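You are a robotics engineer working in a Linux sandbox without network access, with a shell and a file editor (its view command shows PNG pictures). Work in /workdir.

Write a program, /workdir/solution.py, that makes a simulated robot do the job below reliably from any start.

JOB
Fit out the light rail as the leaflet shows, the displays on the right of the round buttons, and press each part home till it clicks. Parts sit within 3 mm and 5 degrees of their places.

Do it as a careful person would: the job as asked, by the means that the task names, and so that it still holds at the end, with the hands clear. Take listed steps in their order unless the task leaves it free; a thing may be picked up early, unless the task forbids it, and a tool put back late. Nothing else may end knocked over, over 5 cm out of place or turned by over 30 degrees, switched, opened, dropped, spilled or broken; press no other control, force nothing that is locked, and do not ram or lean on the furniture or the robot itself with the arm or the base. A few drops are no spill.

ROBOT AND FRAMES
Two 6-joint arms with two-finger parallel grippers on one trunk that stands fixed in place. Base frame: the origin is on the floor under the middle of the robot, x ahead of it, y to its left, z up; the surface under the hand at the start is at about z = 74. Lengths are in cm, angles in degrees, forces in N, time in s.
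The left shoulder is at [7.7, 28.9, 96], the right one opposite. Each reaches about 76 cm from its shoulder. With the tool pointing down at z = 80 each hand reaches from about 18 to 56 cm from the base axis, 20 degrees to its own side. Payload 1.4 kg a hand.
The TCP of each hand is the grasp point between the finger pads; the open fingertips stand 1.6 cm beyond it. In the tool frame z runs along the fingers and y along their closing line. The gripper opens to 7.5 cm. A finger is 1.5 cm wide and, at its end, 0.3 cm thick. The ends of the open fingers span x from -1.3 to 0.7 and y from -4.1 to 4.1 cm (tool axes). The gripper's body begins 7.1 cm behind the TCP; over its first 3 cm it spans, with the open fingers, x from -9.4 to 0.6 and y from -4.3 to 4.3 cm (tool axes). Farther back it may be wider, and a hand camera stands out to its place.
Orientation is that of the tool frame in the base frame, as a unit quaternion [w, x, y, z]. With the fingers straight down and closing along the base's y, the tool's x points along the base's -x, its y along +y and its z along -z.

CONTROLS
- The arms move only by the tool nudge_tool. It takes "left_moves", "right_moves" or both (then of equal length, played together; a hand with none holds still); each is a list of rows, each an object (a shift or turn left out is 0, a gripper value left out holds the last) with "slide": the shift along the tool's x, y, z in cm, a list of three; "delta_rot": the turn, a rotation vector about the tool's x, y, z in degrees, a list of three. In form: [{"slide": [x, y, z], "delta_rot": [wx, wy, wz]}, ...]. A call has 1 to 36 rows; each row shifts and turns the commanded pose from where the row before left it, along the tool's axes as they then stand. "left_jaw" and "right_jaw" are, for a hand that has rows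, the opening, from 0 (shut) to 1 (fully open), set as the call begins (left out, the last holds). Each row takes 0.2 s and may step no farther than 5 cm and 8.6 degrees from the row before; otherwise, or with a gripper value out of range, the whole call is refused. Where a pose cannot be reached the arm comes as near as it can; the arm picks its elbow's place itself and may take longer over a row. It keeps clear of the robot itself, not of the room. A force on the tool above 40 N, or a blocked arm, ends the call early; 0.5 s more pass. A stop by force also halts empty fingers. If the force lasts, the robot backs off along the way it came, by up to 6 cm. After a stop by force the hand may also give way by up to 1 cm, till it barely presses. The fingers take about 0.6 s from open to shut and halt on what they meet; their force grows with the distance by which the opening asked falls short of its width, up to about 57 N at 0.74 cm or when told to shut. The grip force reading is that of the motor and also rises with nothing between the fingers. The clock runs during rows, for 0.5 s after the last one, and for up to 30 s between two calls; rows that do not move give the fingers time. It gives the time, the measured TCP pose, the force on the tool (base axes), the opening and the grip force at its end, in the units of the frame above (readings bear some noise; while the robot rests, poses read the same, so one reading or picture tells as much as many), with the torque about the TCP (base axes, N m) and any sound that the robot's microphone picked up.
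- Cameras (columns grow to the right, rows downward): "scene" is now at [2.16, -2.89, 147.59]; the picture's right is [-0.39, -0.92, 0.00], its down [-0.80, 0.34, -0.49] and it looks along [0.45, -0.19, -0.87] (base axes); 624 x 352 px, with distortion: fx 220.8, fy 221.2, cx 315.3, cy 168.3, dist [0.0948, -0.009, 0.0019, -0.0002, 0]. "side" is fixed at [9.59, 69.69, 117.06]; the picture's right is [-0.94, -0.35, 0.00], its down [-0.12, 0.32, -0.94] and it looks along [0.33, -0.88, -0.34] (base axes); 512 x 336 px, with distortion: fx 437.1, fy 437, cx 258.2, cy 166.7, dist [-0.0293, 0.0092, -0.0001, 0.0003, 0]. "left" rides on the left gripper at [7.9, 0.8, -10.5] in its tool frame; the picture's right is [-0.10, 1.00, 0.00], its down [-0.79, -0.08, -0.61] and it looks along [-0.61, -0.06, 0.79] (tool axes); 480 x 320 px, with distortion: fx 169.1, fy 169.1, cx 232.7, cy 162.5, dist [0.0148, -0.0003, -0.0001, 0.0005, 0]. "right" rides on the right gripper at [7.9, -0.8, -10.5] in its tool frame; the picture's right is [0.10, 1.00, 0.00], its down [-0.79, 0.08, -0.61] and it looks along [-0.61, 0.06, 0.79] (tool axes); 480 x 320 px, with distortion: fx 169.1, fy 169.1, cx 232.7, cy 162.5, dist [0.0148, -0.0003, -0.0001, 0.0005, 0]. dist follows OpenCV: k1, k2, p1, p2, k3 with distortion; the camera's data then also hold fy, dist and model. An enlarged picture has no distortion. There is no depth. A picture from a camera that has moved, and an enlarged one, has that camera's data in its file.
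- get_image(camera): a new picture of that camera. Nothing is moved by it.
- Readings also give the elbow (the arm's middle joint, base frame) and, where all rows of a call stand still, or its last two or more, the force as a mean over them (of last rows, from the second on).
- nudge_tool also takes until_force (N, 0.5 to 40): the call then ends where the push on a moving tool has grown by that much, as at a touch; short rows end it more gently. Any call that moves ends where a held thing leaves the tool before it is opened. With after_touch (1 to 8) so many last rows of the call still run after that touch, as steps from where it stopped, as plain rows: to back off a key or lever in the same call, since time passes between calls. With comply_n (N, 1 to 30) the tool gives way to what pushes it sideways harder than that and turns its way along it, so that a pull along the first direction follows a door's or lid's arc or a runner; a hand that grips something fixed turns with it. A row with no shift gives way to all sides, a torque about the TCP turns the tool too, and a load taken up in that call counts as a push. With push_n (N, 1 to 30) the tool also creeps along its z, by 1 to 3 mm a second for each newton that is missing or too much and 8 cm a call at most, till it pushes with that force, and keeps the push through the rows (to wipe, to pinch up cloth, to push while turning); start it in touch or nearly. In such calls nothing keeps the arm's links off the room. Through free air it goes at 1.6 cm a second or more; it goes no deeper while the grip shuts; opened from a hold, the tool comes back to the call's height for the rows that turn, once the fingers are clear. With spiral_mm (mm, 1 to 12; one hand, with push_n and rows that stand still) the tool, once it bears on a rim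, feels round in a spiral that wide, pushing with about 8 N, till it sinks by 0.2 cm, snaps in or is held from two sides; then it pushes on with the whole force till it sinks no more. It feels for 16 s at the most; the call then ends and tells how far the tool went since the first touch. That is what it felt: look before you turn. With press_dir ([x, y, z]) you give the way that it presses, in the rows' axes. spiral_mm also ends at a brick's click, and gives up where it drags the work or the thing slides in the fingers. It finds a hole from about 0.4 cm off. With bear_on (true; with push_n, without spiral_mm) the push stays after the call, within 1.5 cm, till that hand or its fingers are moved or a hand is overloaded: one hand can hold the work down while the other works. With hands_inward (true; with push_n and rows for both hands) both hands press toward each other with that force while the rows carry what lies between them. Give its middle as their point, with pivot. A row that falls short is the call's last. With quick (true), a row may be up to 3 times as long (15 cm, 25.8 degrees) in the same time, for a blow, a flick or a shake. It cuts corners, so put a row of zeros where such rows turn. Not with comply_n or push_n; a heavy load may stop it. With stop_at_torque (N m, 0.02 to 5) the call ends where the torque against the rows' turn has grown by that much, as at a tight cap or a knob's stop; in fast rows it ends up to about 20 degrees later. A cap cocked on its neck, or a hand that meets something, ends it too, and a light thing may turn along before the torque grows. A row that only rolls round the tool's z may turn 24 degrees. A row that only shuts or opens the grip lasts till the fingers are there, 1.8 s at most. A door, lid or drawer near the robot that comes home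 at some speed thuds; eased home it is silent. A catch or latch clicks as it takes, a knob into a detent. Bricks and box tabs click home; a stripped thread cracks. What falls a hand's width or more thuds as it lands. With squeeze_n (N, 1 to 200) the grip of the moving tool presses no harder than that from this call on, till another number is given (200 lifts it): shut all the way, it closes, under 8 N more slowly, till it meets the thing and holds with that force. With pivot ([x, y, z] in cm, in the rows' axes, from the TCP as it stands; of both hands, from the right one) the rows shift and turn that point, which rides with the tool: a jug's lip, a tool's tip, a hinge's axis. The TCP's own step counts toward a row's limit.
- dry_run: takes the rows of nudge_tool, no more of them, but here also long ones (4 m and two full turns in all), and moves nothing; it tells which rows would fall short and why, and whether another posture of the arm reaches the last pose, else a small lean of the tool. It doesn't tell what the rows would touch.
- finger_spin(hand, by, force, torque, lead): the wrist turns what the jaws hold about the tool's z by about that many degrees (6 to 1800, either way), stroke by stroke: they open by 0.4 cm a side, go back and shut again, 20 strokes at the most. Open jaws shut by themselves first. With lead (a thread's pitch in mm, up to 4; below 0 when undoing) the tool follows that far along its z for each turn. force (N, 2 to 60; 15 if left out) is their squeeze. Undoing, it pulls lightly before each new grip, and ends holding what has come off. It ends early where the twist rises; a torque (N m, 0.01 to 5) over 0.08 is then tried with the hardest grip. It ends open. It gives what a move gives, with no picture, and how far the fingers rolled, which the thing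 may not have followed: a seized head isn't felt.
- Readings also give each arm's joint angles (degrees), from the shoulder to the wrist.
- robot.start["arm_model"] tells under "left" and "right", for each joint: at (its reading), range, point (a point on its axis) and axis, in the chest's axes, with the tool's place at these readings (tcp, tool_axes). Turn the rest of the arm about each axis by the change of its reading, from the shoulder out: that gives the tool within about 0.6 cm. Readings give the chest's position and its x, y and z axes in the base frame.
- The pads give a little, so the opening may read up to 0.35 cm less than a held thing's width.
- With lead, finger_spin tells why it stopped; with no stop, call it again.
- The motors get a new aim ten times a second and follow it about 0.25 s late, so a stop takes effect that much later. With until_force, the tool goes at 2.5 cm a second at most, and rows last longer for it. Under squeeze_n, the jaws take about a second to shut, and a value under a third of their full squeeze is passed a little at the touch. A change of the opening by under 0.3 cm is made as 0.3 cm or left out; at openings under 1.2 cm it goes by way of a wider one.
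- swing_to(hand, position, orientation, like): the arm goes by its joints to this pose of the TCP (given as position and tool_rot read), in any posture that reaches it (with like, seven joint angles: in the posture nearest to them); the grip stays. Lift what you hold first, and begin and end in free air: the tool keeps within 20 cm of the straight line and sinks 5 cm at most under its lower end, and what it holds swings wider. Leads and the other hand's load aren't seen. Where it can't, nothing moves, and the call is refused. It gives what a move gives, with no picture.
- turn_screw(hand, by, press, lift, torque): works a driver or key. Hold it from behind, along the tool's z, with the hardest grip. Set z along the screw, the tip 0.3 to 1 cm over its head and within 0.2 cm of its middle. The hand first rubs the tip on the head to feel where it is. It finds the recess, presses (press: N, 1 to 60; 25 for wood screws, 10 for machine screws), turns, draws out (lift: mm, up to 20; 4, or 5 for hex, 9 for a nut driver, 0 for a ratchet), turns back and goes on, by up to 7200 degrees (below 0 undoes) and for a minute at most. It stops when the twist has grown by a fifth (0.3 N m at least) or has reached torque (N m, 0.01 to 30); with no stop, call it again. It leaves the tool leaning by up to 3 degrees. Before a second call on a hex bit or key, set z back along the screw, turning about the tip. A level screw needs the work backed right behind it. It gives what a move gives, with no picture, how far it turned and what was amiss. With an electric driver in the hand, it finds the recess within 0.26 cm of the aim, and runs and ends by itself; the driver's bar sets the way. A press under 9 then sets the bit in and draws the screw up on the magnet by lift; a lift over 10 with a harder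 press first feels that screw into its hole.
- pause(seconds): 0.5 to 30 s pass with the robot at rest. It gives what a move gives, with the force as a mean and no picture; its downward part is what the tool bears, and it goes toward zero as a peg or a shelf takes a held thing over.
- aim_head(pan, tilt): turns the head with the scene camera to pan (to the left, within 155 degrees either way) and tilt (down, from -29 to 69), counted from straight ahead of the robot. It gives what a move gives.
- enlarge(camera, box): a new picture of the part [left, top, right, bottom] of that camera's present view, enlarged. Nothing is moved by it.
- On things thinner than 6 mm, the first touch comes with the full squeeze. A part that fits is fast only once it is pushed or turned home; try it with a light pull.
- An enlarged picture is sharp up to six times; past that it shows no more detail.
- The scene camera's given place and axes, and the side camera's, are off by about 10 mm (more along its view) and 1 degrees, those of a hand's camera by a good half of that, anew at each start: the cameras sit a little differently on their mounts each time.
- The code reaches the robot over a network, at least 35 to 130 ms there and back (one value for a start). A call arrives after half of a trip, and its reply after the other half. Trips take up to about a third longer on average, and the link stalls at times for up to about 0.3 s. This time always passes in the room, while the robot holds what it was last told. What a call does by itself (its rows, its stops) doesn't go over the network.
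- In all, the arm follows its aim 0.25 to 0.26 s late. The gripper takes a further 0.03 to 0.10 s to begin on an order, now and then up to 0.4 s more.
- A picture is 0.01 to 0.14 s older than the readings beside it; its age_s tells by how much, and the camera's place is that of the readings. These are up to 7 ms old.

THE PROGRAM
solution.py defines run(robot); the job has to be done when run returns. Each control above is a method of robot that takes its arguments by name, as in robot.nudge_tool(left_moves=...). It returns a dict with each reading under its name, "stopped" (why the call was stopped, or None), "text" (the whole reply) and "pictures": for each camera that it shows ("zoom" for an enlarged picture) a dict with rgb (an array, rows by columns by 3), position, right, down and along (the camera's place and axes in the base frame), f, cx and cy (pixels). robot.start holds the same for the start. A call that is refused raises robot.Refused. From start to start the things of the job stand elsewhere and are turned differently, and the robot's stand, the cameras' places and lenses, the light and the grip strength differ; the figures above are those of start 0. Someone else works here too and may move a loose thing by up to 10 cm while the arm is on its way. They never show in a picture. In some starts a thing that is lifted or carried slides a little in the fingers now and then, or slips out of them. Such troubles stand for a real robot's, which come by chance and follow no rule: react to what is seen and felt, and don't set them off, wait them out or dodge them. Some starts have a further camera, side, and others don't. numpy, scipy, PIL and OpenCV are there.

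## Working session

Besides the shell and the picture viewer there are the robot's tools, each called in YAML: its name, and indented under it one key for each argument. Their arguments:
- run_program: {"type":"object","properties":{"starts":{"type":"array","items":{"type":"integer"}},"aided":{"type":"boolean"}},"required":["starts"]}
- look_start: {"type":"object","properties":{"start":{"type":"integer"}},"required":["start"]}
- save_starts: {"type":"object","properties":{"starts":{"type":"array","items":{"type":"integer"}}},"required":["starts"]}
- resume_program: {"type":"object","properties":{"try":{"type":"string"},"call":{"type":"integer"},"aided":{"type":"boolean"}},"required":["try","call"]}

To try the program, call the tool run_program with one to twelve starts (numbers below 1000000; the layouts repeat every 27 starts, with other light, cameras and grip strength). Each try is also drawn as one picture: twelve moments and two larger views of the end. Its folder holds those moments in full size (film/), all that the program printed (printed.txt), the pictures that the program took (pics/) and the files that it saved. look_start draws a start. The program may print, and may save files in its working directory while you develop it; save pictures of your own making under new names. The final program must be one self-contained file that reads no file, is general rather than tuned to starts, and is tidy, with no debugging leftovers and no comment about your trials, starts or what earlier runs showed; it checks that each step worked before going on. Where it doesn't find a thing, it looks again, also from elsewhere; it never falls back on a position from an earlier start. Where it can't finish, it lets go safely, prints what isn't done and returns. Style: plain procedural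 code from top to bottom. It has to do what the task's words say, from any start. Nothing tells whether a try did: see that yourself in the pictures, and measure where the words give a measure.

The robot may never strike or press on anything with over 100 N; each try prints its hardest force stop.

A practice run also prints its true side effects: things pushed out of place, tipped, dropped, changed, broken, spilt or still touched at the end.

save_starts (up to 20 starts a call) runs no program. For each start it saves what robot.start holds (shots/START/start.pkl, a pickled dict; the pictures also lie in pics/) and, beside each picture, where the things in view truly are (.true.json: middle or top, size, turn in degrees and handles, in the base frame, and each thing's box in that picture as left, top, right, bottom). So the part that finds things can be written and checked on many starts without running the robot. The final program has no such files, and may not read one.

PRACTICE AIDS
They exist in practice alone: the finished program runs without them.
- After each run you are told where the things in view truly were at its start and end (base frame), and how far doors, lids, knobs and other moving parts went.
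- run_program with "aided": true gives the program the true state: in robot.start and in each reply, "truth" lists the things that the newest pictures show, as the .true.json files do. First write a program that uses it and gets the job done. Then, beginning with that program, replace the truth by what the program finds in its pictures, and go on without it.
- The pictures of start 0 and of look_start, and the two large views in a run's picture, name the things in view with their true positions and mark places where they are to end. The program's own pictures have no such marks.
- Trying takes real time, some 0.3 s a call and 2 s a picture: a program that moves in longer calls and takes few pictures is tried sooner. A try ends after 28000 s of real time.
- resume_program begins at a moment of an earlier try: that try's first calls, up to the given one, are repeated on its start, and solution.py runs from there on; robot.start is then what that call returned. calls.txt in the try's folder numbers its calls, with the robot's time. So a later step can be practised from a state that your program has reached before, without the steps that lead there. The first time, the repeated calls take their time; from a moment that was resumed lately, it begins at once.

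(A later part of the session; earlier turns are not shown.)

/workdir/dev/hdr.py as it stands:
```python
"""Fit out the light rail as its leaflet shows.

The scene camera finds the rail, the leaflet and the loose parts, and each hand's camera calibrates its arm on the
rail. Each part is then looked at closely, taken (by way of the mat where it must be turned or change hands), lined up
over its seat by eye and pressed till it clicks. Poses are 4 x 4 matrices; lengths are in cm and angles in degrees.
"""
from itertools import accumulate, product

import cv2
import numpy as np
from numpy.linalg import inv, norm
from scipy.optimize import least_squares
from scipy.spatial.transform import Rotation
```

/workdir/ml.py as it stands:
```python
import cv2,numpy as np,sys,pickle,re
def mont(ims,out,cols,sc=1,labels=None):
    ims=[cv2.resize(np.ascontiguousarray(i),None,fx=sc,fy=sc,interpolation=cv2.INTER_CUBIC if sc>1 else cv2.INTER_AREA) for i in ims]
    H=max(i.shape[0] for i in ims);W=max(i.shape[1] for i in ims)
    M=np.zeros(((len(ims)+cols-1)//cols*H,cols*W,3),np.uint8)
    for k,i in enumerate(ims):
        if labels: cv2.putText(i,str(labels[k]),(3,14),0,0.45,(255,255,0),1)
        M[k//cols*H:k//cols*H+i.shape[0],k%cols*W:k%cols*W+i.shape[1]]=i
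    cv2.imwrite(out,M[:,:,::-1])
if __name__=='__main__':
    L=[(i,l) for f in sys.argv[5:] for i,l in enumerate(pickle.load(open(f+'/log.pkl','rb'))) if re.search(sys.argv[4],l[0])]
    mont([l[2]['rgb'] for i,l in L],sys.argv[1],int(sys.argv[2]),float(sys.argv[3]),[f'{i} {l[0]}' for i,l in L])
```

```bash
cd /workdir && cat src/p2_shapes.py src/p7_hand.py src/p8_move.py src/pb_plan.py; cat tb.py; cat og.sh
```

```text
# ---------------------------------------------------------------- the rail and its parts
# A part's frame has its origin where the body meets the plug, z up and x toward the display.
# The rail's frame has its origin in the left hole at the top face, and x along the rail.

TABLE = 74.0
RAIL_HEIGHT = 2.4
RAIL_SPAN = 45.85
PLUG = 0.8
POCKETS = [(4.7, 4.96)] + [(11.15 + 4.95 * k, 1.95 if k % 2 else 5.55) for k in range(6)] + [(40.88, 5.61)]
RAIL = {
    "name": "rail", "low": np.array([-2.0, -2.29, -RAIL_HEIGHT]), "high": np.array([RAIL_SPAN + 2.0, 2.29, 0.0]),
    "marks": [(block((x - size / 2, -1.39, 0), (x + size / 2, 1.39, 0)), ("dark", "grey")) for x, size in POCKETS]
             + [(lathe([(0.83, 0)], x), ("dark", "grey")) for x in (0, RAIL_SPAN)]}
SOCKET = frame((-1.2, 0, 2.4))
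LEAFLET = {"name": "leaflet", "low": np.array([-21.0, -1.0, 0]), "high": np.array([21.0, 1.5, 30.0])}
LEAFLET_STAND = {"name": "leaflet's stand", "low": np.array([-19.0, 6, 0]), "high": np.array([19.0, 19.5, 10])}
DECK = {"name": "robot's deck", "low": np.array([-30.0, -46, 80]), "high": np.array([17.5, 46, 90.5])}
LEAFLET_LEAN = frame(degrees=(-28, 0, 0))


def box_shape(name, colour, length, height, marks):
    low, high = np.array([-length / 2, -2.0, 0]), np.array([length / 2, 2.0, height])
    return {"name": name, "colour": colour, "round": False, "low": low, "high": high, "marks": marks,
            "body": block(low, high, 0.3), "plug": block((0.6 - length / 2, -1.3, -PLUG), (length / 2 - 0.6, 1.3, 0))}


def module_shape(colour):
    button, display = lathe([(1.03, 1.7), (1.03, 1.83)], -1.7), block((0.1, -0.6, 1.72), (2.7, 1.2, 1.72))
    return box_shape(colour + " module", colour, 6.6, 1.7, [(button, (None, colour)), (display, (None, colour))])


def round_shape(name, colour, profile, plug_profile):
    body = lathe(profile)
    return {"name": name, "colour": colour, "round": True, "low": body.min(axis=0), "high": body.max(axis=0),
            "marks": [], "body": body, "plug": lathe(plug_profile)}


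MODULES = [module_shape(colour) for colour in ("blue", "red", "yellow", "green")]
CONTROLLER = box_shape("zone controller", "white", 6.0, 2.4,
                       [(lathe([(1.02, 2.4)], -1.2), ("dark", "grey")),
                        (block((0.6, -1.3, 2.4), (2.6, 1.3, 2.4)), ("dark", "grey"))])
# A cover's glossy rim mirrors the mat, so it looks a little smaller than it is.
COVER_TOP = block((-1.39, -1.89, 1.31), (1.39, 1.89, 1.31))
COVER = box_shape("blank cover", "grey", 3.0, 1.4, [(COVER_TOP, ("grey", "dark"))])
COVER["body"] = np.vstack([COVER["body"][COVER["body"][:, 2] < 0.5] + [0, 0, 0.06], COVER_TOP])
COVER["plug"] = block((-0.94, -1.36, -0.77), (0.94, 1.36, 0))
TERMINATOR = round_shape("end terminator", "purple", [(1.05, 0), (1.05, 2.1), (0.95, 2.2)],
                         [(0.73, 0), (0.73, -0.7), (0.63, -0.8)])
BEACON = round_shape("beacon", "orange", [(1.55, 0), (1.55, 2.55), (1.3, 3.25), (0.65, 3.6)],
                     [(0.92, 0), (0.92, -0.6), (0.82, -0.7)])


# ---------------------------------------------------------------- the hand in its own camera

OPENING = 7.5
FINGERTIP = np.array([0.6, 0.15, 1.5])
POINT = np.zeros((1, 4))


def finger_clouds(opening):
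    """Convex clouds, in the tool frame, that cover the fingers and the gripper's body."""
    def slab(z, back, thick):
        return block((back, opening / 2, z), (0.7, opening / 2 + thick, z))

    finger = [np.vstack([slab(1.6, -1.3, 0.35), slab(-1.5, -3.6, 1.1)]),
              np.vstack([slab(-1.5, -3.6, 1.1), slab(-5.0, -9.0, 2.8), slab(-7.1, -9.4, 2.8)])]
    body = block((-9.4, -4.6, -10.5), (0.7, 4.6, -6.2))
    return [cloud * [1, side, 1] for cloud in finger for side in (-1, 1)] + [body]


def hide_hand(view, tool, opening):
    for cloud in finger_clouds(opening):
        paint(view["hidden"], project(view, moved(tool, cloud))[0], grow=2 + view["lens"][0, 0] / 150)


def find_fingertips(views):
    """The two open fingertips' pixels, from pictures in which only the background differs."""
    light = np.max([view["rgb"].max(axis=2) / np.median(view["rgb"][..., 1]) for view in views], axis=0)
    dark = cv2.morphologyEx((light < 0.55).astype(np.uint8), cv2.MORPH_OPEN, np.ones((3, 3), np.uint8))
    _, labels, stats, _ = cv2.connectedComponentsWithStats(dark)
    fingers = sorted(set(labels[-1]) - {0}, key=lambda label: -stats[label, cv2.CC_STAT_AREA])[:2]
    tips = []
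    for label in fingers:
        rows, columns = np.nonzero(labels == label)
        tips.append((columns[rows < rows.min() + 3].mean(), rows.min() - 0.5))
    return np.array(sorted(tips))


def fit_mount(view, mount, tips):
    """The camera's pose in the tool frame that puts the fingertips on these pixels."""
    ends = (FINGERTIP + [0, OPENING / 2, 0]) * [[1, -1, 1], [1, 1, 1]]

    def misses(six):
        return np.r_[(project(dict(view, pose=mount @ untwist(six)), ends)[0] - tips).ravel() / 0.5,
                     six / [0.3, 0.3, 0.6, 0.35, 0.35, 0.35]]

    return mount @ untwist(least_squares(misses, np.zeros(6)).x)


def hand_spheres(opening):
    """Centres and radii, in the tool frame, of spheres that fill the fingers, gripper, camera and wrist."""
    spheres = [(8.7, 0, -11.5, 2.6), (4, 0, -11, 1.8), (-4.4, 0, -11, 4.2), (-4.4, 0, -16.6, 4.5), (-4.4, 0, -23, 5)]
    spheres += [(x, y, -7.8, 2.2) for x in (-7.7, -4.4, -1.1) for y in (-2.8, 0, 2.8)]
    for z, back, radius in ((1.4, -1.3, 0.2), (0.6, -1.9, 0.28), (-0.4, -2.7, 0.4), (-1.5, -3.6, 0.55),
                            (-3.2, -6.4, 0.95), (-5.0, -9.2, 1.4)):
        spheres += [(x, side * (opening / 2 + radius), z, radius)
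                    for x in np.linspace(back + radius, 0.7 - radius, 4) for side in (-1, 1)]
    return np.array(spheres)


def part_spheres(shape, pose):
    points = moved(pose, block(shape["low"] - [0, 0, PLUG], shape["high"]))
    points = np.vstack([points, (points[:4] + points[4:]) / 2])
    return np.c_[points, np.zeros(len(points))]


def clearance(tools, spheres, things, floor=TABLE):
    """For each tool pose, the least gap between the spheres and the things or the floor."""
    centres = spheres[:, :3] @ tools[:, :3, :3].transpose(0, 2, 1) + tools[:, None, :3, 3]
    gaps = centres[..., 2] - floor
    for shape, pose in things:
        local = moved(inv(pose), centres.reshape(-1, 3)).reshape(centres.shape)
        gaps = np.minimum(gaps, norm(local - local.clip(shape["low"], shape["high"]), axis=-1))
    return (gaps - spheres[:, 3]).min(axis=1)


# ---------------------------------------------------------------- moving the arms
# The dict cell holds all that is known: the last reading, each arm's calibration and the things' poses.

ROW_CM, ROW_DEGREES, MOST_ROWS = 3.5, 7.5, 36
STILL = np.eye(4)


def note(cell, reply):
    """Keep the readings of a reply, and what it tells of parts that click in or pop out."""
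    heard = str(reply.get("heard"))
    cell["clicked"] |= "snap" in heard or "click" in heard
    cell["upset"] |= "pop" in heard
    for hand in SIDES:
        read = frame(reply[hand + "_position"])
        read[:3, :3] = Rotation.from_quat(np.roll(reply[hand + "_tool_rot"], -1)).as_matrix()
        cell[hand].update(read=read, jaws=reply[hand + "_gripper_width"])
        for seat in cell["seats"]:
            seat["shaken"] |= "pop" in heard and norm((seat["pose"] - read)[:2, 3]) < 8


def as_true(cell, hand, read):
    return bent_pose(cell[hand]["errors"], *posture(hand, read))


def as_read(cell, hand, true):
    read = true
    for _ in range(4):
        read = read @ inv(as_true(cell, hand, read)) @ true
    return read


def tool_pose(cell, hand):
    return as_true(cell, hand, cell[hand]["read"])


def nearest_hand(point):
    return "left" if point[1] > 0 else "right"


def reach_margin(cell, hand, tools):
    """Degrees that the joints have to spare at these true tool poses."""
    errors = cell[hand]["errors"]
    return solve_joints(hand, inv(stand_error(errors)) @ tools, errors[6:12])[1]


def open_seats(cell):
    return [seat for seat in cell["seats"] if not seat["filled"]]


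def fixed_things(cell, but=None):
    fitted = [(seat["shape"], seat["pose"]) for seat in cell["seats"] if seat["filled"] and seat is not but]
    return [(RAIL, cell["rail"])] + fitted


def loose_things(cell, but=None):
    return cell["obstacles"] + [(part["shape"], part["pose"]) for part in cell["loose"] if part is not but]


def all_things(cell, but=None):
    return fixed_things(cell) + loose_things(cell, but)


def nudge(cell, hand, steps, **options):
    """Run steps, given as motions in the tool frame. Returns whether they ran without a stop."""
    rows = [{"slide": six[:3].tolist(), "delta_rot": six[3:].tolist()} for six in map(twist, steps)]
    for first in range(0, len(rows), MOST_ROWS):
        reply = cell["robot"].nudge_tool(**{hand + "_moves": rows[first:first + MOST_ROWS]}, **options)
        note(cell, reply)
        if reply["stopped"]:
            return False
    return True


def straight(motion, stride):
    """Steps of at most stride that make up a motion along a straight line."""
    six = twist(motion)
    count = int(max(norm(six[:3]) / stride, norm(six[3:]) / ROW_DEGREES)) + 1
    return [inv(untwist(six * k / count)) @ untwist(six * (k + 1) / count) for k in range(count)]


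def move(cell, hand, goal, stride=1.5, tolerance=1.0):
    """Go straight to a true pose, making up for what the arm falls short. Returns whether it got there."""
    read = as_read(cell, hand, goal)
    for _ in range(3):
        if not nudge(cell, hand, straight(inv(cell[hand]["read"]) @ read, stride) + [STILL]):
            return False
        miss = norm((cell[hand]["read"] - read)[:3, 3])
        if miss < tolerance:
            break
    return miss < max(tolerance, 0.6)


def set_jaws(cell, hand, width):
    nudge(cell, hand, [STILL] * 2, **{hand + "_jaw": float(np.clip(width / OPENING, 0, 1))})
    cell[hand]["loaded"] = width == 0 and cell[hand]["jaws"] > 0.8


def travel(cell, hand, goal, load=None):
    """Go by the joints to a true pose, in an arc just high enough to clear everything."""
    first, last = (solve_joints(hand, pose)[0] for pose in (cell[hand]["read"], as_read(cell, hand, goal)))
    spheres = hand_spheres(cell[hand]["jaws"])
    spheres = spheres if load is None else np.vstack([spheres, part_spheres(*load)])
    phase = np.linspace(0, np.pi, 12 + int(np.abs(last - first).max() / 3))
    level = first + np.outer((1 - np.cos(phase)) / 2, last.clip(JOINT_LOW, JOINT_HIGH) - first)
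    errors = [inv(pose) @ as_true(cell, hand, pose) for pose in (link_frames(hand, joints)[-1] for joints in level)]
    for lift in range(0, 42, 3):
        path = [link_frames(hand, joints)[-1] for joints in level - np.outer(np.sin(phase), [0, lift, 0, 0, 0, 0])]
        gaps = clearance(np.matmul(path, errors), spheres, all_things(cell))
        wanted = np.minimum(np.interp(phase, [0, np.pi], gaps[[0, -1]]) - 0.2 + 2 * np.sin(phase), 2)
        if np.all(gaps >= wanted):
            break
    corners = [cell[hand]["read"]]
    for pose, following in zip(path[1:], path[2:]):
        if len(straight(inv(corners[-1]) @ following, ROW_CM)) > 1:
            corners.append(pose)
    legs = [inv(start) @ end for start, end in zip(corners, corners[1:] + path[-1:])]
    ran = nudge(cell, hand, [step for leg in legs for step in straight(leg, ROW_CM)] + [STILL])
    return ran and norm((tool_pose(cell, hand) - goal)[:3, 3]) < 2


def parking_pose(hand):
    return frame((12, 52 * SIDES[hand], 100), (0, 0, 75 * SIDES[hand])) @ DOWN


def park(cell, hand):
    """Take a hand out of the other's way and out of the scene camera's view."""
    goal = parking_pose(hand)
    if norm((cell[hand]["read"] - goal)[:3, 3]) < 3:
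        return
    if cell["rail"] is not None:
        travel(cell, hand, as_true(cell, hand, goal))
    else:
        orientation = np.roll(Rotation.from_matrix(goal[:3, :3]).as_quat(), 1)
        note(cell, cell["robot"].swing_to(hand=hand, position=goal[:3, 3].tolist(), orientation=orientation.tolist()))


def make_way(cell, hand):
    for other in SIDES:
        if other != hand:
            park(cell, other)


# ---------------------------------------------------------------- planning

PAD = np.array([-0.1, 0, 0.6])
TIP_CORNERS = [(-1.3, 0, 1.6), (0.7, 0, 1.6)]
JAW_GAP = 1.7
STAGING_COST = 2.5


def grip_width(shape, grasp):
    return np.abs(grasp[..., :3, 1]).round() @ np.ptp(np.vstack([shape["body"], shape["plug"]]), axis=0)


def list_grasps(shape):
    """Tool poses in the part's frame, each with the fingers as deep as the table and the rail allow."""
    centre, half = (shape["low"] + shape["high"]) / 2, (shape["high"] - shape["low"]) / 2
    closings = [frame(centre, (0, 0, yaw)) for yaw in range(0, 360, 180 if shape["round"] else 90)]
    closings += [frame(centre + [0, 0, shape["plug"][:, 2].min() / 2], (roll, 0, 0)) for roll in (-90, 90)]
    grasps = []
    for closing, tilt in product(closings, range(-180, 180, 5)):
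        grasp = closing @ frame(degrees=(0, tilt, 0)) @ DOWN @ frame(-PAD)
        way = grasp[:3, 2]
        tips = (moved(grasp, TIP_CORNERS) - centre) * np.sign(way)
        excess = np.maximum(tips.max(axis=0) - half + 0.25, 0) * (np.abs(way) > 0.45)
        grasps.append(frame(-np.sign(way) * excess) @ grasp)
    return np.array(grasps)


def hover_pose(tool):
    return raised(tool @ frame((0, 0, -3)), 2.5)


def stance_costs(cell, part, poses, grasps, seated):
    """How awkward it is to hold the part at each pose (rows) with each hand and grasp (columns)."""
    tools, widths = poses[:, None] @ grasps, grip_width(part["shape"], grasps)
    tilt = np.degrees(np.arccos(np.clip(-tools[..., 2, 2], -1, 1)))
    usable = (tilt < 63) & (np.abs(tools[..., 2, 1]) < 0.1)
    costs = np.full((len(SIDES),) + tilt.shape, np.inf)
    for cost, hand in zip(costs, SIDES):
        spare = np.minimum(reach_margin(cell, hand, tools[usable]), reach_margin(cell, hand, hover_pose(tools[usable])))
        cost[usable] = np.where(spare > 4, 3 * ramp(spare, 18, 4) ** 2, np.inf)
    for width in np.unique(widths[np.isfinite(costs).any(axis=(0, 1))]):
        some = np.isfinite(costs).any(axis=0) & (widths == width)
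        spheres = hand_spheres(width if seated else min(width + JAW_GAP, OPENING))
        known, unsure = (fixed_things(cell), []) if seated else ([], fixed_things(cell))
        floor = TABLE if seated else lowest(part["shape"], poses[0])
        gap = np.minimum(*(clearance(stance, spheres, unsure + loose_things(cell, part), -np.inf)
                           for stance in (tools[some], hover_pose(tools[some]))))
        free = (clearance(tools[some], spheres, known, floor) > 0.12) & (gap > 0)
        costs[:, some] += np.where(free, 3 * ramp(gap, 1.2, 0) ** 2, np.inf)
    insecure = (widths + JAW_GAP > OPENING) | (np.abs(grasps[:, 2, 1]) > 0.5)
    camera_low = tools[..., 2, 0] < 0
    return np.hstack(costs + insecure + (tilt / (np.where(camera_low, 20, 28) if seated else 50)) ** 2)


def free_spots(cell, part):
    """A few frames on the bare mat between the arms where the part may be set down."""
    spots = np.array([frame((x, y, TABLE)) for x in range(30, 62, 2) for y in range(-24, 25, 2)])
    room = clearance(raised(spots, 1), POINT, all_things(cell, part), -np.inf)
    room *= np.mean([in_sight(cell["mat"], project(cell["mat"], spots[:, :3, 3] + point)[0], 0)
                     for point in lathe([(1.5, 0), (3, 0), (4.5, 0)])[::2]], axis=0) > 0.9
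    distance = np.max([norm((spots[:, :3, 3] - arm_base(hand))[:, :2], axis=1) for hand in SIDES], axis=0)
    chosen = []
    for index in np.argsort(distance - 4 * np.minimum(room, 8)):
        if room[index] > 5 and len(chosen) < 4 and all(norm(spots[index] - spot) > 9 for spot in chosen):
            chosen.append(spots[index])
    return chosen


def staging_poses(cell, part):
    """Poses in which the part may be set down to be taken anew."""
    rests = resting_poses(part["shape"])
    if rests[0][2, :3] @ part["pose"][2, :3] > 0.9:
        rests = rests[:1]
    elif part["pose"][2, 2] < -0.9:  # Upside down, it is let go just short of its side and tips onto it.
        rests += [stood(part["shape"], tilt) for tilt in ((100, 0), (0, 100))]
    choices = product(free_spots(cell, part), range(0, 360, 20), rests)
    return np.array([spot @ frame(degrees=(0, 0, yaw)) @ rest for spot, yaw, rest in choices]).reshape(-1, 4, 4)


def plan_transfer(cell, part, seat):
    """The first leg of the easiest way of a part to its seat, by way of staging spots where need be."""
    grasps = list_grasps(part["shape"])
    sources, targets = twins(part["shape"], part["pose"]), twins(part["shape"], seat)
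    taking, fitting = stance_costs(cell, part, sources, grasps, False), stance_costs(cell, part, targets, grasps, True)
    leaving = fitting
    if (taking.min(axis=0) + fitting.min(axis=0)).min() > STAGING_COST:
        spots = staging_poses(cell, part)
        staging, targets = stance_costs(cell, part, spots, grasps, False), np.concatenate([targets, spots])
        for _ in range(4):
            onward = (staging + leaving.min(axis=0)).min(axis=1, keepdims=True)
            leaving = np.vstack([fitting, staging + STAGING_COST + onward])
    totals = taking.min(axis=0) + leaving.min(axis=0)
    best = np.argmin(totals)
    target = np.argmin(leaving[:, best])
    side, grasp = divmod(best, len(grasps))
    return {"cost": totals[best], "part": part, "hand": list(SIDES)[side], "grasp": grasps[grasp],
            "source": sources[np.argmin(taking[:, best])], "target": targets[target], "final": target < len(fitting)}


def list_seats(cell, modules):
    """The place of every part on the finished rail, the narrow ones before their wide neighbours."""
    row = [(COVER, x) for x, _ in POCKETS[2::2]] + [(TERMINATOR, RAIL_SPAN), (TERMINATOR, 0)]
    row += [(module, x) for module, (x, _) in zip(modules, POCKETS[1::2])] + [(CONTROLLER, POCKETS[0][0])]
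    places = [(shape, cell["rail"] @ frame((x, 0, 0))) for shape, x in row]
    places.append((BEACON, places[-1][1] @ SOCKET))
    return [dict(shape=shape, pose=pose, filled=False, clicked=False, shaken=False) for shape, pose in places]


# tb.py run name a b : truth of a named thing whenever it changes
from ld import *
L=pickle.load(open('runs/'+sys.argv[1]+'/log.pkl','rb'))[1]; last=None
for i in range(int(sys.argv[3]),min(int(sys.argv[4]),len(L))+1):
    n,k,x=L[i-1]
    if isinstance(x,str) or not things(x): continue
    c=[(t['centre'],t['tilt']) for t in things(x) if sys.argv[2] in t['name']]
    if c!=last and (c or len(sys.argv)>5): print(i,n[:5],c,[x.get(h+'_position') for h in SIDES if h+'_moves' in k]); last=c
#!/bin/bash
# og.sh run a b [width]
awk -v a=$2 -v b=$3 '{n=substr($1,2)+0; if(n>=a&&n<=b)print}' runs/$1/out.txt | sed 's/  */ /g' | cut -c1-${4:-190}
```

```bash
cd /workdir && python tb.py 018_start132 beacon 890 945 | cut -c1-220; ./og.sh 018_start132 885 945 200
```

```text
890 get_i [([48.1, 1.9, 81.6], 1)] []
892 nudge [([47.7, 2.0, 81.3], 1)] [[47.43, 1.69, 81.59]]
893 get_i [([47.8, 2.0, 81.3], 1)] []
895 nudge [([48.1, 2.1, 80.4], 5)] [[47.5, 1.56, 80.26]]
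898 nudge [([48.1, 2.0, 80.4], 4)] [[47.49, 1.5, 80.4]]
901 nudge [([48.0, 2.0, 80.4], 0)] [[47.52, 1.49, 79.73]]
909 nudge [([48.1, 2.1, 80.4], 5)] [[47.57, 3.02, 84.08]]
911 nudge [([48.4, 2.4, 80.7], 18)] [[47.8, 3.45, 83.39]]
912 nudge [([47.3, 1.5, 80.8], 48)] [[48.26, 3.2, 84.31]]
913 nudge [([48.1, 2.3, 80.4], 90)] [[47.38, 3.07, 86.81]]
919 nudge [([48.2, 2.2, 80.4], 90)] [[47.5, 1.38, 80.37]]
920 nudge [([47.9, 3.0, 80.4], 90)] [[47.42, 1.42, 80.27]]
940 nudge [([47.0, 3.6, 80.4], 92)] [[52.03, 2.98, 78.52]]
941 nudge [([21.1, 13.6, 75.6], 90)] [[49.65, 4.68, 80.86]]
942 nudge [([9.8, 53.9, 1.7], 97)] [[51.84, 3.17, 82.47]]
943 nudge [([21.3, 46.5, 1.5], 90)] [[51.89, 3.1, 82.52]]
[885] held [-0. -0. 0. -0. 0.02 -0. ] 0.97 30
[885] rail [-0.04 0.11 -0.02 0.05 0.54 -0.02] 0.89 254
[885] off [ 0.03 0.01 2.32 0.12 -0.33 -0.08]
[888] held [-0. -0. 0.01 0. 0.03 0. ] 0.93 28
[888] rail [-0.05 0.13 0.01 0.06 0.56 -0.06] 0.88 260
[888] off [-0.1 0.13 1.16 0.3 0.16 0.33]
[891] held [-0. -0. 0. -0. 0.02 -0. ] 0.92 27
[891] rail [ 0.06 0.11 -0. 0.05 0.57 0.04] 0.89 259
[891] off [-0.08 -0.1 1.17 0.06 0.19 -0.1 ]
[894] held [-0. -0. 0. -0. 0.02 -0. ] 0.89 27
[894] rail [0.13 0.01 0.05 0.04 0.63 0.15] 0.87 265
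[894] off [-0.08 0.25 0.85 0.54 0.14 -0.12]
[895] pushed [-0.25 0.14 -0.38 1.09 4.07 0.05] [-0.5, 7.5, 11.7] 1540.1
[897] held [ 0. 0. 0.01 -0. -0.01 -0. ] 0.88 26
[897] rail [-0.16 0.23 -0.38 0.34 0.46 -0.3 ] 0.90 260
[897] off [-0.04 -0.04 0.01 0.74 4.13 0.55]
[900] held [-0. -0. 0. -0. 0. -0.] 0.94 27
[900] rail [-0.19 0.17 -0.21 0.55 0.64 -0.28] 0.90 260
[900] off [-0.04 -0.03 0.01 0.07 3.62 0.42]
[907] rail [ 0.4 0.12 0.26 -0.4 0.26 -0.14] 0.89 514
[909] pressed 20 [-0.03 0.45 -0.11] [-2.2, -4.3, 19.1]
[910] pressed 30 [-0.19 0.42 -0.61] [-4.0, -6.6, 27.2]
[911] pressed 30 [ 0.2 0.87 -0.81] [-1.2, -2.2, 25.6]
[918] at [-0.07 -0.01 0.03 -0.14 -0.25 -0.07] [-2.0, -0.2, 0.6]
[919] shut 4.31
[919] LOST
[929] SURVEY [('beacon', [49.0, 1.0, 76.0, -10.0, 90.0, 10.0])]
[934] seen [-0.03 1.28 -0.62 4.19 0. 0. ] 0.28 0.58
[934] beacon left inf True [-90, 0] [48.51 2.03] [47.64 -0.04]
[934] drag [-0.87 0.5 0. ] (array([ 2.96, -1.35, 3.03]), (array([-36.37, 68.1 , 43.8 , 58.13, 0.77, -85.61]), np.float64(11.705637387505192)))
[942] SOUND thud, thud
```

```bash
cd /workdir && ls runs | tr '\n' ' '; cat ld.py; for d in runs/01[2-8]_*; do if [ -f $d/out.txt ]; then echo == $d; awk '/\] beacon (left|right)/{p=1} p' $d/out.txt | grep -E "beacon (left|right)|pushed|spiral|pressed|DONE|SOUND" | sed 's/  */ /g' | cut -c1-110; fi; done 2>&1 | head -230
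```

```text
003_start0 004_start0 005_start0 005_start10 005_start16 005_start2 006_start1 006_start23 006_start4 006_start7 007_start11 007_start12 007_start3 007_start5 007_start6 007_start7 007_start8 007_start9 008_start5 008_start9 009_start3 009_start5 009_start6 009_start9 010_start11 010_start13 010_start17 010_start21 010_start3 010_start7 010_start8 010_start9 011_start7 012_start1 012_start14 012_start15 012_start18 012_start19 012_start4 013_start20 013_start22 013_start23 013_start24 013_start25 013_start26 014_start34 014_start38 014_start40 014_start48 014_start52 014_start53 015_start48 016_start54 016_start55 016_start56 016_start57 016_start58 016_start59 016_start60 016_start62 016_start63 016_start64 016_start66 016_start70 017_start111 017_start115 017_start122 017_start123 017_start125 017_start126 017_start127 017_start128 017_start130 017_start131 017_start132 017_start134 018_start126 018_start132 import pickle,glob,sys,time,json
for f in ['dev/hdr.py']+sorted(glob.glob('src/p*.py')): exec(compile(open(f).read(),f,'exec'))
from ml import mont
np.set_printoptions(precision=3,suppress=True,linewidth=170)
def rpose(r,h):
    T=frame(r[h+'_position']); T[:3,:3]=Rotation.from_quat(np.roll(r[h+'_tool_rot'],-1)).as_matrix(); return T
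def draw(v,things,gain=1.3,blockers=(),reach=.15):
    im=np.clip(v['rgb']*gain,0,255).astype(np.uint8).copy()
    cs,_=cv2.findContours(v['hidden'],cv2.RETR_LIST,cv2.CHAIN_APPROX_SIMPLE); cv2.drawContours(im,cs,-1,(255,128,0),1)
    m=match_edges(v,things,blockers,reach)
    if len(m):
        e=edge_misses(v,m,np.eye(4)); u=project(v,m[:,:3])[0]
        for p,ee,s,n in zip(u,e,m[:,7],m[:,9]): cv2.circle(im,tuple(np.round(p).astype(int)),1,(255,0,255) if s<.3 else (0,255,255) if abs(ee)<2.5*n else (255,0,0),-1)
    return im
def trace(*a): print(*[f"{x:.2f}" if isinstance(x,(float,np.floating)) else x for x in a])
class Replay:
    class Refused(Exception): pass
    def __init__(s,d):
        s.start,s.L=pickle.load(open(d+'/log.pkl','rb')); s.i=0
    def __getattr__(s,n):
        def f(**k):
            e=s.L[s.i]; assert e[0]==n,(s.i,e[0],n); s.i+=1; return e[2]
        return f
def things(x):
    t=x.get('truth'); return t['things'] if isinstance(t,dict) else t
def u8(v,g=1.2): return np.clip(v['rgb']*g,0,255).astype(np.uint8).copy()
ALL=MODULES+[BEACON,TERMINATOR,TERMINATOR,CONTROLLER,COVER,COVER,COVER]
def tname(sh): return 'light module' if 'module' in sh['name'] else sh['name']
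def compare(cell,T):
    out=[];P=[]
    for p in cell['loose']:
        sh=p['shape'];c=moved(p['pose'],(sh['low']+sh['high']-[0,0,PLUG])/2)
        t=min([t for t in T if t['name']==tname(sh)],key=lambda t:norm(c-t['centre']))
        dy=wrapped(heading(p['pose'][:3,2 if sh['round'] else 0])-t['yaw']); dy=wrapped(2*dy)/2 if sh is COVER else dy
        P.append((sh,c-t['centre'],dy,np.degrees(np.arccos(p['pose'][2,2].clip(-1,1)))-t['tilt'],p.get('match')))
    m=np.median([p[1] for p in P],0)
    for sh,e,dy,dt,ma in P:
        if norm(e-m)>1.5 or abs(dy)>10 or abs(dt)>10: out.append(f"{sh['name']} {(e-m).round(1)} yaw {dy:.0f} tilt {dt:.0f} q {ma['quality']:.2f} s {ma['share']:.2f}")
    return len(P),m.round(1),out
BY={s['name']:s for s in ALL}
def snaps(d):
    L=pickle.load(open(d+'/log.pkl','rb'))[1]; S=pickle.load(open(d+'/snap.pkl','rb'))
    # rigid motion true base -> my world, from the first snapshot's loose parts
    T=things(next(e[2] for e in L if e[0]=='get_image')); A=[];B=[]
    for n,p in S[0]['loose']:
        sh=BY[n]; c=centre_of(sh,p); t=min([t for t in T if t['name']==tname(sh)],key=lambda t:norm(c-t['centre']))
        if not sh['round'] and norm(c-t['centre'])<4: A.append(t['centre'][:2]); B.append(c[:2])
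    A=np.array(A)@[1,1j];B=np.array(B)@[1,1j]; a=np.angle(((B-B.mean())*np.conj(A-A.mean())).sum()); t=B.mean()-A.mean()*np.exp(1j*a)
    W=frame((t.real,t.imag,0),(0,0,np.degrees(a)))
    for s in S:
        x=L[s['i']-1][2]; s['picture']=list(x['pictures'].values())[0]; s['truth']=things(x) or []; s['W']=W; s['wide']='dist' in s['picture']
        s['shape']=BY[s['name']]; s['fixed']=[(RAIL,s['rail'])]+[(BY[n],p) for n,p in s['fitted']]
        s['others']=s['fixed']+[(DECK,np.eye(4)),(LEAFLET,s['leaflet'])]+[(BY[n],p) for n,p in s['loose']]; s['d']=d.split('/')[-1]
    return S,L
def centre_of(sh,p): return moved(p,(sh['low']+sh['high']-[0,0,PLUG])/2)
def sview(s):
    v=make_view(s['picture'],s['pose'],s['gains']); hide_hand(v,s['tool'],s['jaw']); return v
def true_of(s,c):
    T=[t for t in s['truth'] if t['name']==tname(s['shape'])]
    return min(T,key=lambda t:norm(moved(s['W'],t['centre'])-c)) if T else None
def dirs(a): return sorted(sum([glob.glob('runs/'+x) for x in a],[]))
def crop(im,v,c,h=110):
    u=np.round(project(v,c)[0]).astype(int); im=cv2.copyMakeBorder(im,h,h,h,h,0); u=np.clip(u,0,[479,319]); return im[u[1]:u[1]+2*h,u[0]:u[0]+2*h].copy()
def true_rail(L):
    T=next(things(e[2]) for e in L[::-1] if isinstance(e[2],dict) and things(e[2]) and any(t['name']=='zone controller' for t in things(e[2])))
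    c=[t for t in T if t['name']=='zone controller'][0]['centre']; return frame((round(c[0]),round(c[1]+4.65-.42)+.42,76.4),(0,0,-90))
def true_view(s,R):
    """view in the TRUE base frame, from the rail"""
    v=sview(s); hp=s['tool']@frame((0,0,1))
    f=fit_edges([v],s['fixed'],hp,np.array([1,1,1,2,2,2.]),(.6,.3,.15,.1,.1),[({'low':np.array([-3,-3,-2.]),'high':np.array([3,3,2.])},hp)])
    M=R@inv(s['rail'])@inv(f['motion']); return dict(v,pose=M@v['pose']),M,f
def true_pose(t,sh):
    return frame(t['centre'],(0,0,t['yaw']))@frame(-(sh['low']+sh['high']-[0,0,PLUG])/2)
== runs/012_start1
[778] beacon left 7.10 False [-20, -20] [54.21 5.96] [29.1 8.44]
[797] beacon left 3.80 True [-45, 45] [28.48 7.59] [48.71 26.95]
[822] beacon left 5.29 True [-35, 55] [43.13 24.23] [48.71 26.95]
[841] pushed [-0.12 0.13 -0.08 1.13 4.2 1.19] [-8.1, 13.1, 12.7] 1603.2
[855] SOUND snap
[855] pressed 20 [0.01 0.16 0.15] [-0.8, -3.8, 21.2]
[856] DONE beacon
[968] pushed [ 0.12 -0. 0.23 -0.4 -0.72 0.26] [-0.4, 0.4, 13.2] 1878.0
[969] SOUND snap
[969] spiral [ 0.12 0.06 0.16 -1.3 -1.75 0.38] [0.1, 0.8, 3.0] 1886.7 / [0.04, 0.04, -0.28]
[972] DONE green module
[978] SOUND snap
[978] pressed 20 [-0.07 0.16 -0.31] [0.8, -3.1, 19.9]
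[985] pressed 20 [-0.09 0.04 -0.17] [1.8, -3.4, 19.1]
[986] pressed 30 [-0.3 -0.03 -0.62] [1.5, -6.2, 30.0]
[987] pressed 30 [-0.31 -0.08 -0.77] [-0.9, -6.4, 29.1]
[996] pressed 20 [-0.13 0.14 -0.23] [0.6, -4.4, 20.6]
[997] pressed 30 [-0.31 0.07 -0.59] [-2.0, -5.7, 28.5]
[998] pressed 30 [-0.44 0.07 -0.82] [-1.0, -6.7, 29.1]
== runs/012_start14
[698] beacon left 3.39 True [-45, 45] [67.97 26.94] [50.27 7.18]
[723] pushed [-0.31 -0.05 0.11 0.76 4.1 0.71] [-0.1, 9.3, 13.1] 1390.1
[734] SOUND thud
[1218] pushed [ 0.06 0.08 -0.1 -0.15 0.11 0.11] [-1.7, 1.6, 13.9] 2421.1
[1219] spiral [ 0.23 -0. -0.07 1.43 2.24 -0.37] [-4.3, 0.1, 9.3] 2437.8 / [0.07, 0.14, 0.02]
[1232] SOUND snap
[1232] pressed 20 [-0.14 0.1 -0.1 ] [1.3, -4.0, 21.5]
[1233] DONE blank cover
[1336] pushed [-0.05 -0.06 0.11 0.09 0.21 0.3 ] [-0.6, 2.0, 14.1] 2658.3
[1337] SOUND snap
[1337] spiral [-0.15 -0.05 0.02 -0.4 -0.42 0.61] [2.3, 1.6, 6.3] 2667.4 / [0.03, 0.02, -0.26]
[1340] DONE red module
[1549] pushed [-0.04 -0.16 0.15 -0.18 0.13 0.17] [-2.8, -0.8, 13.1] 3027.7
[1550] SOUND snap
[1550] spiral [-0.18 -0.13 -0. 0.6 -0.52 0.15] [3.1, 1.5, 4.5] 3035.9 / [-0.02, 0.04, -0.31]
[1553] DONE yellow module
[1581] pushed [ 0.29 -0.07 0.46 0.03 -0.86 0.03] [0.5, 0.3, 12.2] 3067.3
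[1582] SOUND snap
[1582] spiral [ 0.43 -0.04 0.47 1.42 -2.8 0.19] [0.9, 0.3, 0.9] 3075.1 / [-0.04, 0.11, -0.14]
[1585] DONE green module
== runs/012_start15
== runs/012_start18
[476] beacon left 3.39 True [-45, 45] [40.85 5.4 ] [47.77 0.8 ]
[495] pushed [-0.2 0.04 -0.52 1.11 3.67 0.75] [-2.1, 9.5, 11.7] 815.3
[509] SOUND snap
[509] pressed 20 [ 0.06 0.36 -0.16] [-3.7, -1.5, 19.3]
[510] DONE beacon
[547] SOUND snap
[547] pushed [ 0.16 -0.1 0.03 -0.3 -0.6 0.05] [0.2, 1.4, 15.0] 880.0
[551] DONE blank cover
[685] pushed [ 0.04 -0.08 0.13 -0.18 -0.37 0.02] [-0.1, 1.0, 14.4] 1118.4
[686] SOUND snap
[686] spiral [ 0.06 -0.08 -0.08 -1.02 -0.69 0.13] [-1.0, 0.3, 2.8] 1127.3 / [0.04, 0.01, -0.34]
[689] DONE yellow module
[827] pushed [-0.16 -0.09 0.23 -0.22 0.97 -0.07] [-0.7, -1.9, 14.2] 1397.0
[828] SOUND snap
[828] spiral [-0.13 -0.06 0.11 0.19 0.41 -0.24] [1.3, -0.4, 2.7] 1404.8 / [0.0, 0.02, -0.24]
[831] DONE green module
== runs/012_start19
[484] beacon left 5.89 False [0, 0] [38.06 6.73] [ 28.62 -11.16]
[504] beacon left 3.39 True [-45, 45] [ 28.91 -11.76] [47.37 7.45]
[529] beacon left inf True [-90, 0] [49.55 0.8 ] [47.37 7.45]
[556] beacon left 5.91 False [5, 5] [28.26 15.06] [ 28.62 -11.16]
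[574] beacon left 3.40 True [-45, 45] [ 29.04 -11.94] [47.37 7.45]
[597] pushed [-0.18 0.05 -0.47 0.74 3.57 0.73] [-1.5, 9.1, 12.7] 979.6
[611] SOUND snap
[611] pressed 20 [ 0.09 0.19 -0.05] [-1.6, -3.7, 19.4]
[612] DONE beacon
[649] SOUND snap
[649] pushed [ 0.16 0.04 -0.12 -0.26 -0.79 -0.03] [-1.0, 0.6, 16.7] 1044.1
[653] DONE blank cover
[699] pushed [ 0.1 -0.02 0.12 0.21 -0.12 0.07] [-1.1, 3.0, 13.8] 1105.2
[700] SOUND snap
[700] spiral [ 0.03 -0.03 0.03 1.25 -0.03 0.06] [1.3, 0.1, 3.0] 1113.0 / [-0.04, -0.01, -0.26]
[703] DONE yellow module
[731] pushed [-0.03 0.03 -0.05 0.14 -0.11 -0.06] [-0.1, 1.2, 12.7] 1146.3
[732] SOUND snap
[732] spiral [-0.07 0.04 -0.25 -0. -0.67 0.31] [1.4, 0.6, 3.2] 1155.4 / [0.01, 0.03, -0.32]
[735] DONE green module
== runs/012_start4
[697] beacon left 3.39 True [-45, 45] [57.15 23.79] [41.52 0.77]
[717] pushed [-0.22 -0.02 -0.5 1.12 3.01 1.18] [0.6, 8.3, 12.0] 1309.3
[731] SOUND snap
[731] pressed 20 [ 0.09 0.24 -0.05] [-4.9, 0.2, 17.6]
[732] DONE beacon
[1032] pushed [-0.1 -0.13 0.29 -0.12 0.61 -0.36] [-3.1, -4.3, 14.6] 1813.8
[1033] SOUND snap
[1033] spiral [-0.12 -0.11 0.08 -0.05 2.12 -0.51] [0.6, -1.1, 3.4] 1822.4 / [0.02, -0.03, -0.31]
[1036] DONE yellow module
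[1081] pushed [-0.1 -0.15 0.3 0.09 0.53 -0.28] [-0.7, -3.6, 14.7] 1906.6
[1082] SOUND snap
[1082] spiral [-0.09 -0.1 0.13 0.48 0.77 -0.46] [-1.1, 0.4, 4.2] 1914.3 / [0.01, -0.01, -0.28]
[1085] DONE green module
== runs/013_start20
[603] beacon left inf True [-90, 0] [52.39 1.42] [46.69 13.84]
[613] beacon left 9.09 False [-15, 0] [50.99 3.34] [29.1 -1.56]
[631] beacon left 3.39 True [-45, 45] [28.82 -2.08] [46.69 13.84]
[657] pushed [-0.18 -0.04 -0.37 0.88 3.55 1.04] [-0.9, 6.6, 12.1] 1054.1
[671] SOUND snap
[671] pressed 20 [ 0.01 0.26 -0.06] [-2.2, -4.2, 20.4]
[672] DONE beacon
== runs/013_start22
[631] beacon left 3.39 True [-45, 45] [51.42 19.21] [43.45 0.16]
[657] pushed [-0.33 0.21 -0.45 0.47 3.66 -0.03] [-0.3, 8.8, 13.1] 1073.6
[671] SOUND snap
[671] pressed 20 [-0.1 0.23 -0.03] [-1.0, -2.3, 19.4]
[672] DONE beacon
[759] pushed [-0.03 0.02 -0.1 -0.25 0.38 -0.04] [-3.9, -3.6, 15.4] 1258.8
[760] spiral [-0.22 0.03 0. -0.07 -2.79 0.33] [-2.3, -8.2, 10.9] 1275.6 / [-0.02, 0.11, 0.03]
[771] SOUND snap
[771] pressed 20 [-0. -0.1 0.06] [-1.2, -2.9, 20.8]
[772] DONE blank cover
[990] pushed [ 0.03 -0.05 0.25 0.12 -0.06 0.02] [-1.9, -0.3, 13.5] 1690.4
[991] SOUND snap
[991] spiral [-0.12 -0.05 0.06 0.9 -0.22 0.18] [2.0, 0.5, 5.5] 1698.3 / [-0.03, 0.01, -0.3]
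[994] DONE yellow module
[1016] pushed [-0.18 -0.03 0.3 0.21 0.58 0.07] [-0.7, -2.7, 14.7] 1724.1
[1017] SOUND snap
[1017] spiral [-0.18 -0.01 0.18 1.49 0.43 -0.39] [-0.5, -0.3, 4.3] 1731.5 / [-0.04, 0.01, -0.25]
[1020] DONE green module
[1056] pushed [-0.03 0.19 0.78 -0.17 1.67 -0.09] [-5.8, -1.4, 15.3] 1784.7
[1059] spiral [ 0.61 0.06 1.57 -1.25 5.52 4.36] [-7.8, -0.4, 10.9] 1795.9 / [-0.66, -0.44, 0.65]
[1073] pushed [-0.01 0.09 0.81 -0.54 1.55 -0.04] [-6.3, 0.0, 13.9] 1806.2
[1076] spiral [ 0.94 -0.42 1.6 -1.31 5.41 3.09] [-1.3, 1.6, 4.2] 1823.2 / [-1.01, -0.11, 0.61]
[1110] pushed [-0.19 -0. -0.34 -0.66 3.13 -0.3 ] [-11.2, -7.1, 14.6] 1874.3
[1125] SOUND snap
[1125] pressed 20 [-0.06 -0. -0.06] [-3.8, -3.3, 20.6]
[1126] DONE end terminator
== runs/013_start23
[573] beacon left inf True [-90, 0] [41.81 -0.2 ] [47.7 -2.33]
[583] beacon right 5.89 False [0, 0] [36.9 -0.83] [29.1 1.56]
[601] beacon right 3.39 True [-45, 45] [29.15 1.47] [47.7 -2.33]
[621] pushed [-0.34 -0.04 -0.4 1.24 3.64 0.72] [-8.5, 1.2, 12.1] 957.9
[635] SOUND snap
[635] pressed 20 [-0.16 0.22 -0.13] [-2.1, -2.7, 18.1]
[636] DONE beacon
== runs/013_start24
[625] beacon left 3.39 True [-45, 45] [42.69 -6.01] [47.78 1.4 ]
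[649] beacon left 5.89 False [0, 0] [39.36 27.43] [29.1 1.56]
[669] beacon right 3.39 True [-45, 45] [29.27 2.33] [47.78 1.4 ]
[688] pushed [ 0.28 -0.15 -0.44 -1.05 -3.41 0.28] [-11.0, -0.6, 14.1] 1083.1
[704] SOUND snap
[704] pressed 20 [0.12 0.21 0.01] [-3.1, -1.1, 18.6]
[705] DONE beacon
== runs/013_start25
== runs/013_start26
[1017] beacon left 5.89 False [0, 0] [53.32 28.26] [29.1 -1.56]
[1036] beacon left 3.39 True [-45, 45] [28.44 -1.23] [47.6 16.41]
[1056] pushed [-0.17 0.09 -0.33 1.12 3.88 0.93] [-2.0, 9.9, 13.2] 1791.3
[1070] SOUND snap
[1070] pressed 20 [0.03 0.25 0.02] [-0.8, -3.4, 19.9]
[1071] DONE beacon
== runs/014_start34
[622] beacon right 8.23 False [35, 35] [45.02 9.93] [ 30.9 -11.56]
[643] beacon left 3.45 True [-45, 45] [ 31.25 -11.72] [52.48 11.35]
[668] pushed [-0.29 0.18 -0.16 1.53 4.48 0.08] [-5.2, 9.9, 11.4] 1053.7
[682] SOUND snap
[682] pressed 20 [-0.1 0.35 -0.16] [-3.5, -2.8, 20.6]
[683] DONE beacon
== runs/014_start38
[438] beacon left 8.39 False [-35, -5] [69.15 35.89] [29.1 -1.56]
[456] beacon left 3.39 True [-45, 45] [29.14 -1.85] [49.26 18.63]
[476] pushed [-0.14 0.07 -0.26 0.6 2.48 0.52] [-3.6, 10.9, 12.9] 766.0
[490] SOUND snap
[490] pressed 20 [-0.13 0.15 -0.08] [-2.1, -2.3, 20.5]
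[491] DONE beacon
[546] pushed [-0.13 0.15 -0.35 -1.33 3.16 -1.45] [-4.1, -7.6, 11.9] 874.7
[560] SOUND snap
[560] pressed 20 [ 0.01 -0.04 -0.21] [-1.9, -3.6, 19.4]
[561] DONE end terminator
== runs/014_start40
[578] beacon left 6.18 False [0, 0] [47.22 22.05] [29.1 8.44]
[596] beacon left 3.66 True [-45, 45] [28.32 8.47] [46.43 8.29]
[619] pushed [-0.18 -0.02 -0.47 0.57 2.8 0.65] [-1.8, 10.6, 12.6] 1033.7
[633] SOUND snap
[633] pressed 20 [-0.02 0.19 -0.12] [-4.0, -1.7, 21.3]
[634] DONE beacon
== runs/014_start48
[646] beacon left inf True [-90, 0] [53.14 1.73] [46.97 7.11]
[658] beacon left 5.47 True [-35, 55] [55.51 1.6 ] [46.97 7.11]
[661] beacon left 5.04 True [-40, 50] [55.64 1.89] [46.97 7.11]
[680] pushed [-0.34 -0.14 -0.26 -0.48 3.6 -0.64] [-9.6, -3.9, 13.1] 1103.7
[694] SOUND snap
[694] pressed 20 [ 0.07 0.17 -0.12] [-2.4, -1.9, 19.5]
[695] DONE beacon
== runs/014_start52
[507] beacon left 5.89 False [0, 0] [39.64 33.45] [ 28.62 -11.16]
[525] beacon left 3.39 True [-45, 45] [ 28.94 -11.87] [49.11 15.99]
[545] pushed [-0.06 -0.13 -0.4 0.66 2.94 1.26] [-2.4, 6.4, 11.9] 851.4
[559] SOUND snap
[559] pressed 20 [-0.03 0.21 -0.02] [-2.8, -3.9, 20.8]
[560] DONE beacon
== runs/014_start53
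[668] beacon left 5.89 False [0, 0] [52.92 29.88] [29.1 -1.56]
[687] beacon left 3.39 True [-45, 45] [28.47 -1.22] [47.2 17.88]
[707] pushed [-0.11 -0.01 -0.45 0.95 3.28 0.72] [-3.9, 8.1, 12.6] 1261.5
[721] SOUND snap
[721] pressed 20 [ 0.03 0.19 -0.03] [-1.8, -4.3, 20.6]
[722] DONE beacon
== runs/016_start54
[635] beacon left 8.52 False [-45, -45] [61.36 9.57] [30.31 11.77]
[655] beacon right 3.39 True [-45, 45] [30.71 12.21] [41.05 0.46]
[674] pushed [ 0.26 0.03 -0.34 -1.23 -3.06 0.66] [-8.8, 0.4, 13.0] 1142.0
[690] SOUND snap
[690] pressed 20 [ 0.06 0.14 -0.06] [-2.3, -2.4, 21.1]
[691] DONE beacon
== runs/016_start55
[596] beacon left 6.24 False [-20, -20] [53.25 7.92] [41.38 1.16]
[616] beacon left 3.39 True [-45, 45] [41.27 1.86] [48. 28.9]
[635] pushed [-0.14 0.1 -0.19 0.63 2.79 0.69] [-6.1, 10.4, 12.9] 1064.7
[649] SOUND snap
[649] pressed 20 [0.09 0.12 0.02] [-3.1, -2.7, 17.8]
[650] DONE beacon
== runs/016_start56
[579] beacon left 6.90 False [-25, -25] [61.9 19.21] [41.38 1.16]
[598] beacon left 3.80 True [-45, 45] [41.11 2.25] [49.07 6.82]
[617] pushed [-0.19 0.04 -0.24 0.89 3.2 0.82] [-2.3, 9.1, 12.2] 1019.2
[631] SOUND snap
[631] pressed 20 [ 0.25 0.13 -0.06] [-1.6, -2.0, 20.2]
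[632] DONE beacon
== runs/016_start57
[522] beacon left 3.39 True [-45, 45] [54.61 17.41] [43.73 2.45]
[548] pushed [-0.35 0.21 -0.44 0.3 3.64 -0.13] [-1.2, 8.3, 12.4] 1032.0
[562] SOUND snap
[562] pressed 20 [0.13 0.18 0.01] [-2.3, -1.0, 18.6]
[563] DONE beacon
[633] SOUND snap
[633] pushed [-0.14 -0.16 -0.05 -0.18 0.53 -0.17] [-0.3, -3.3, 14.1] 1175.9
[636] DONE blank cover
```

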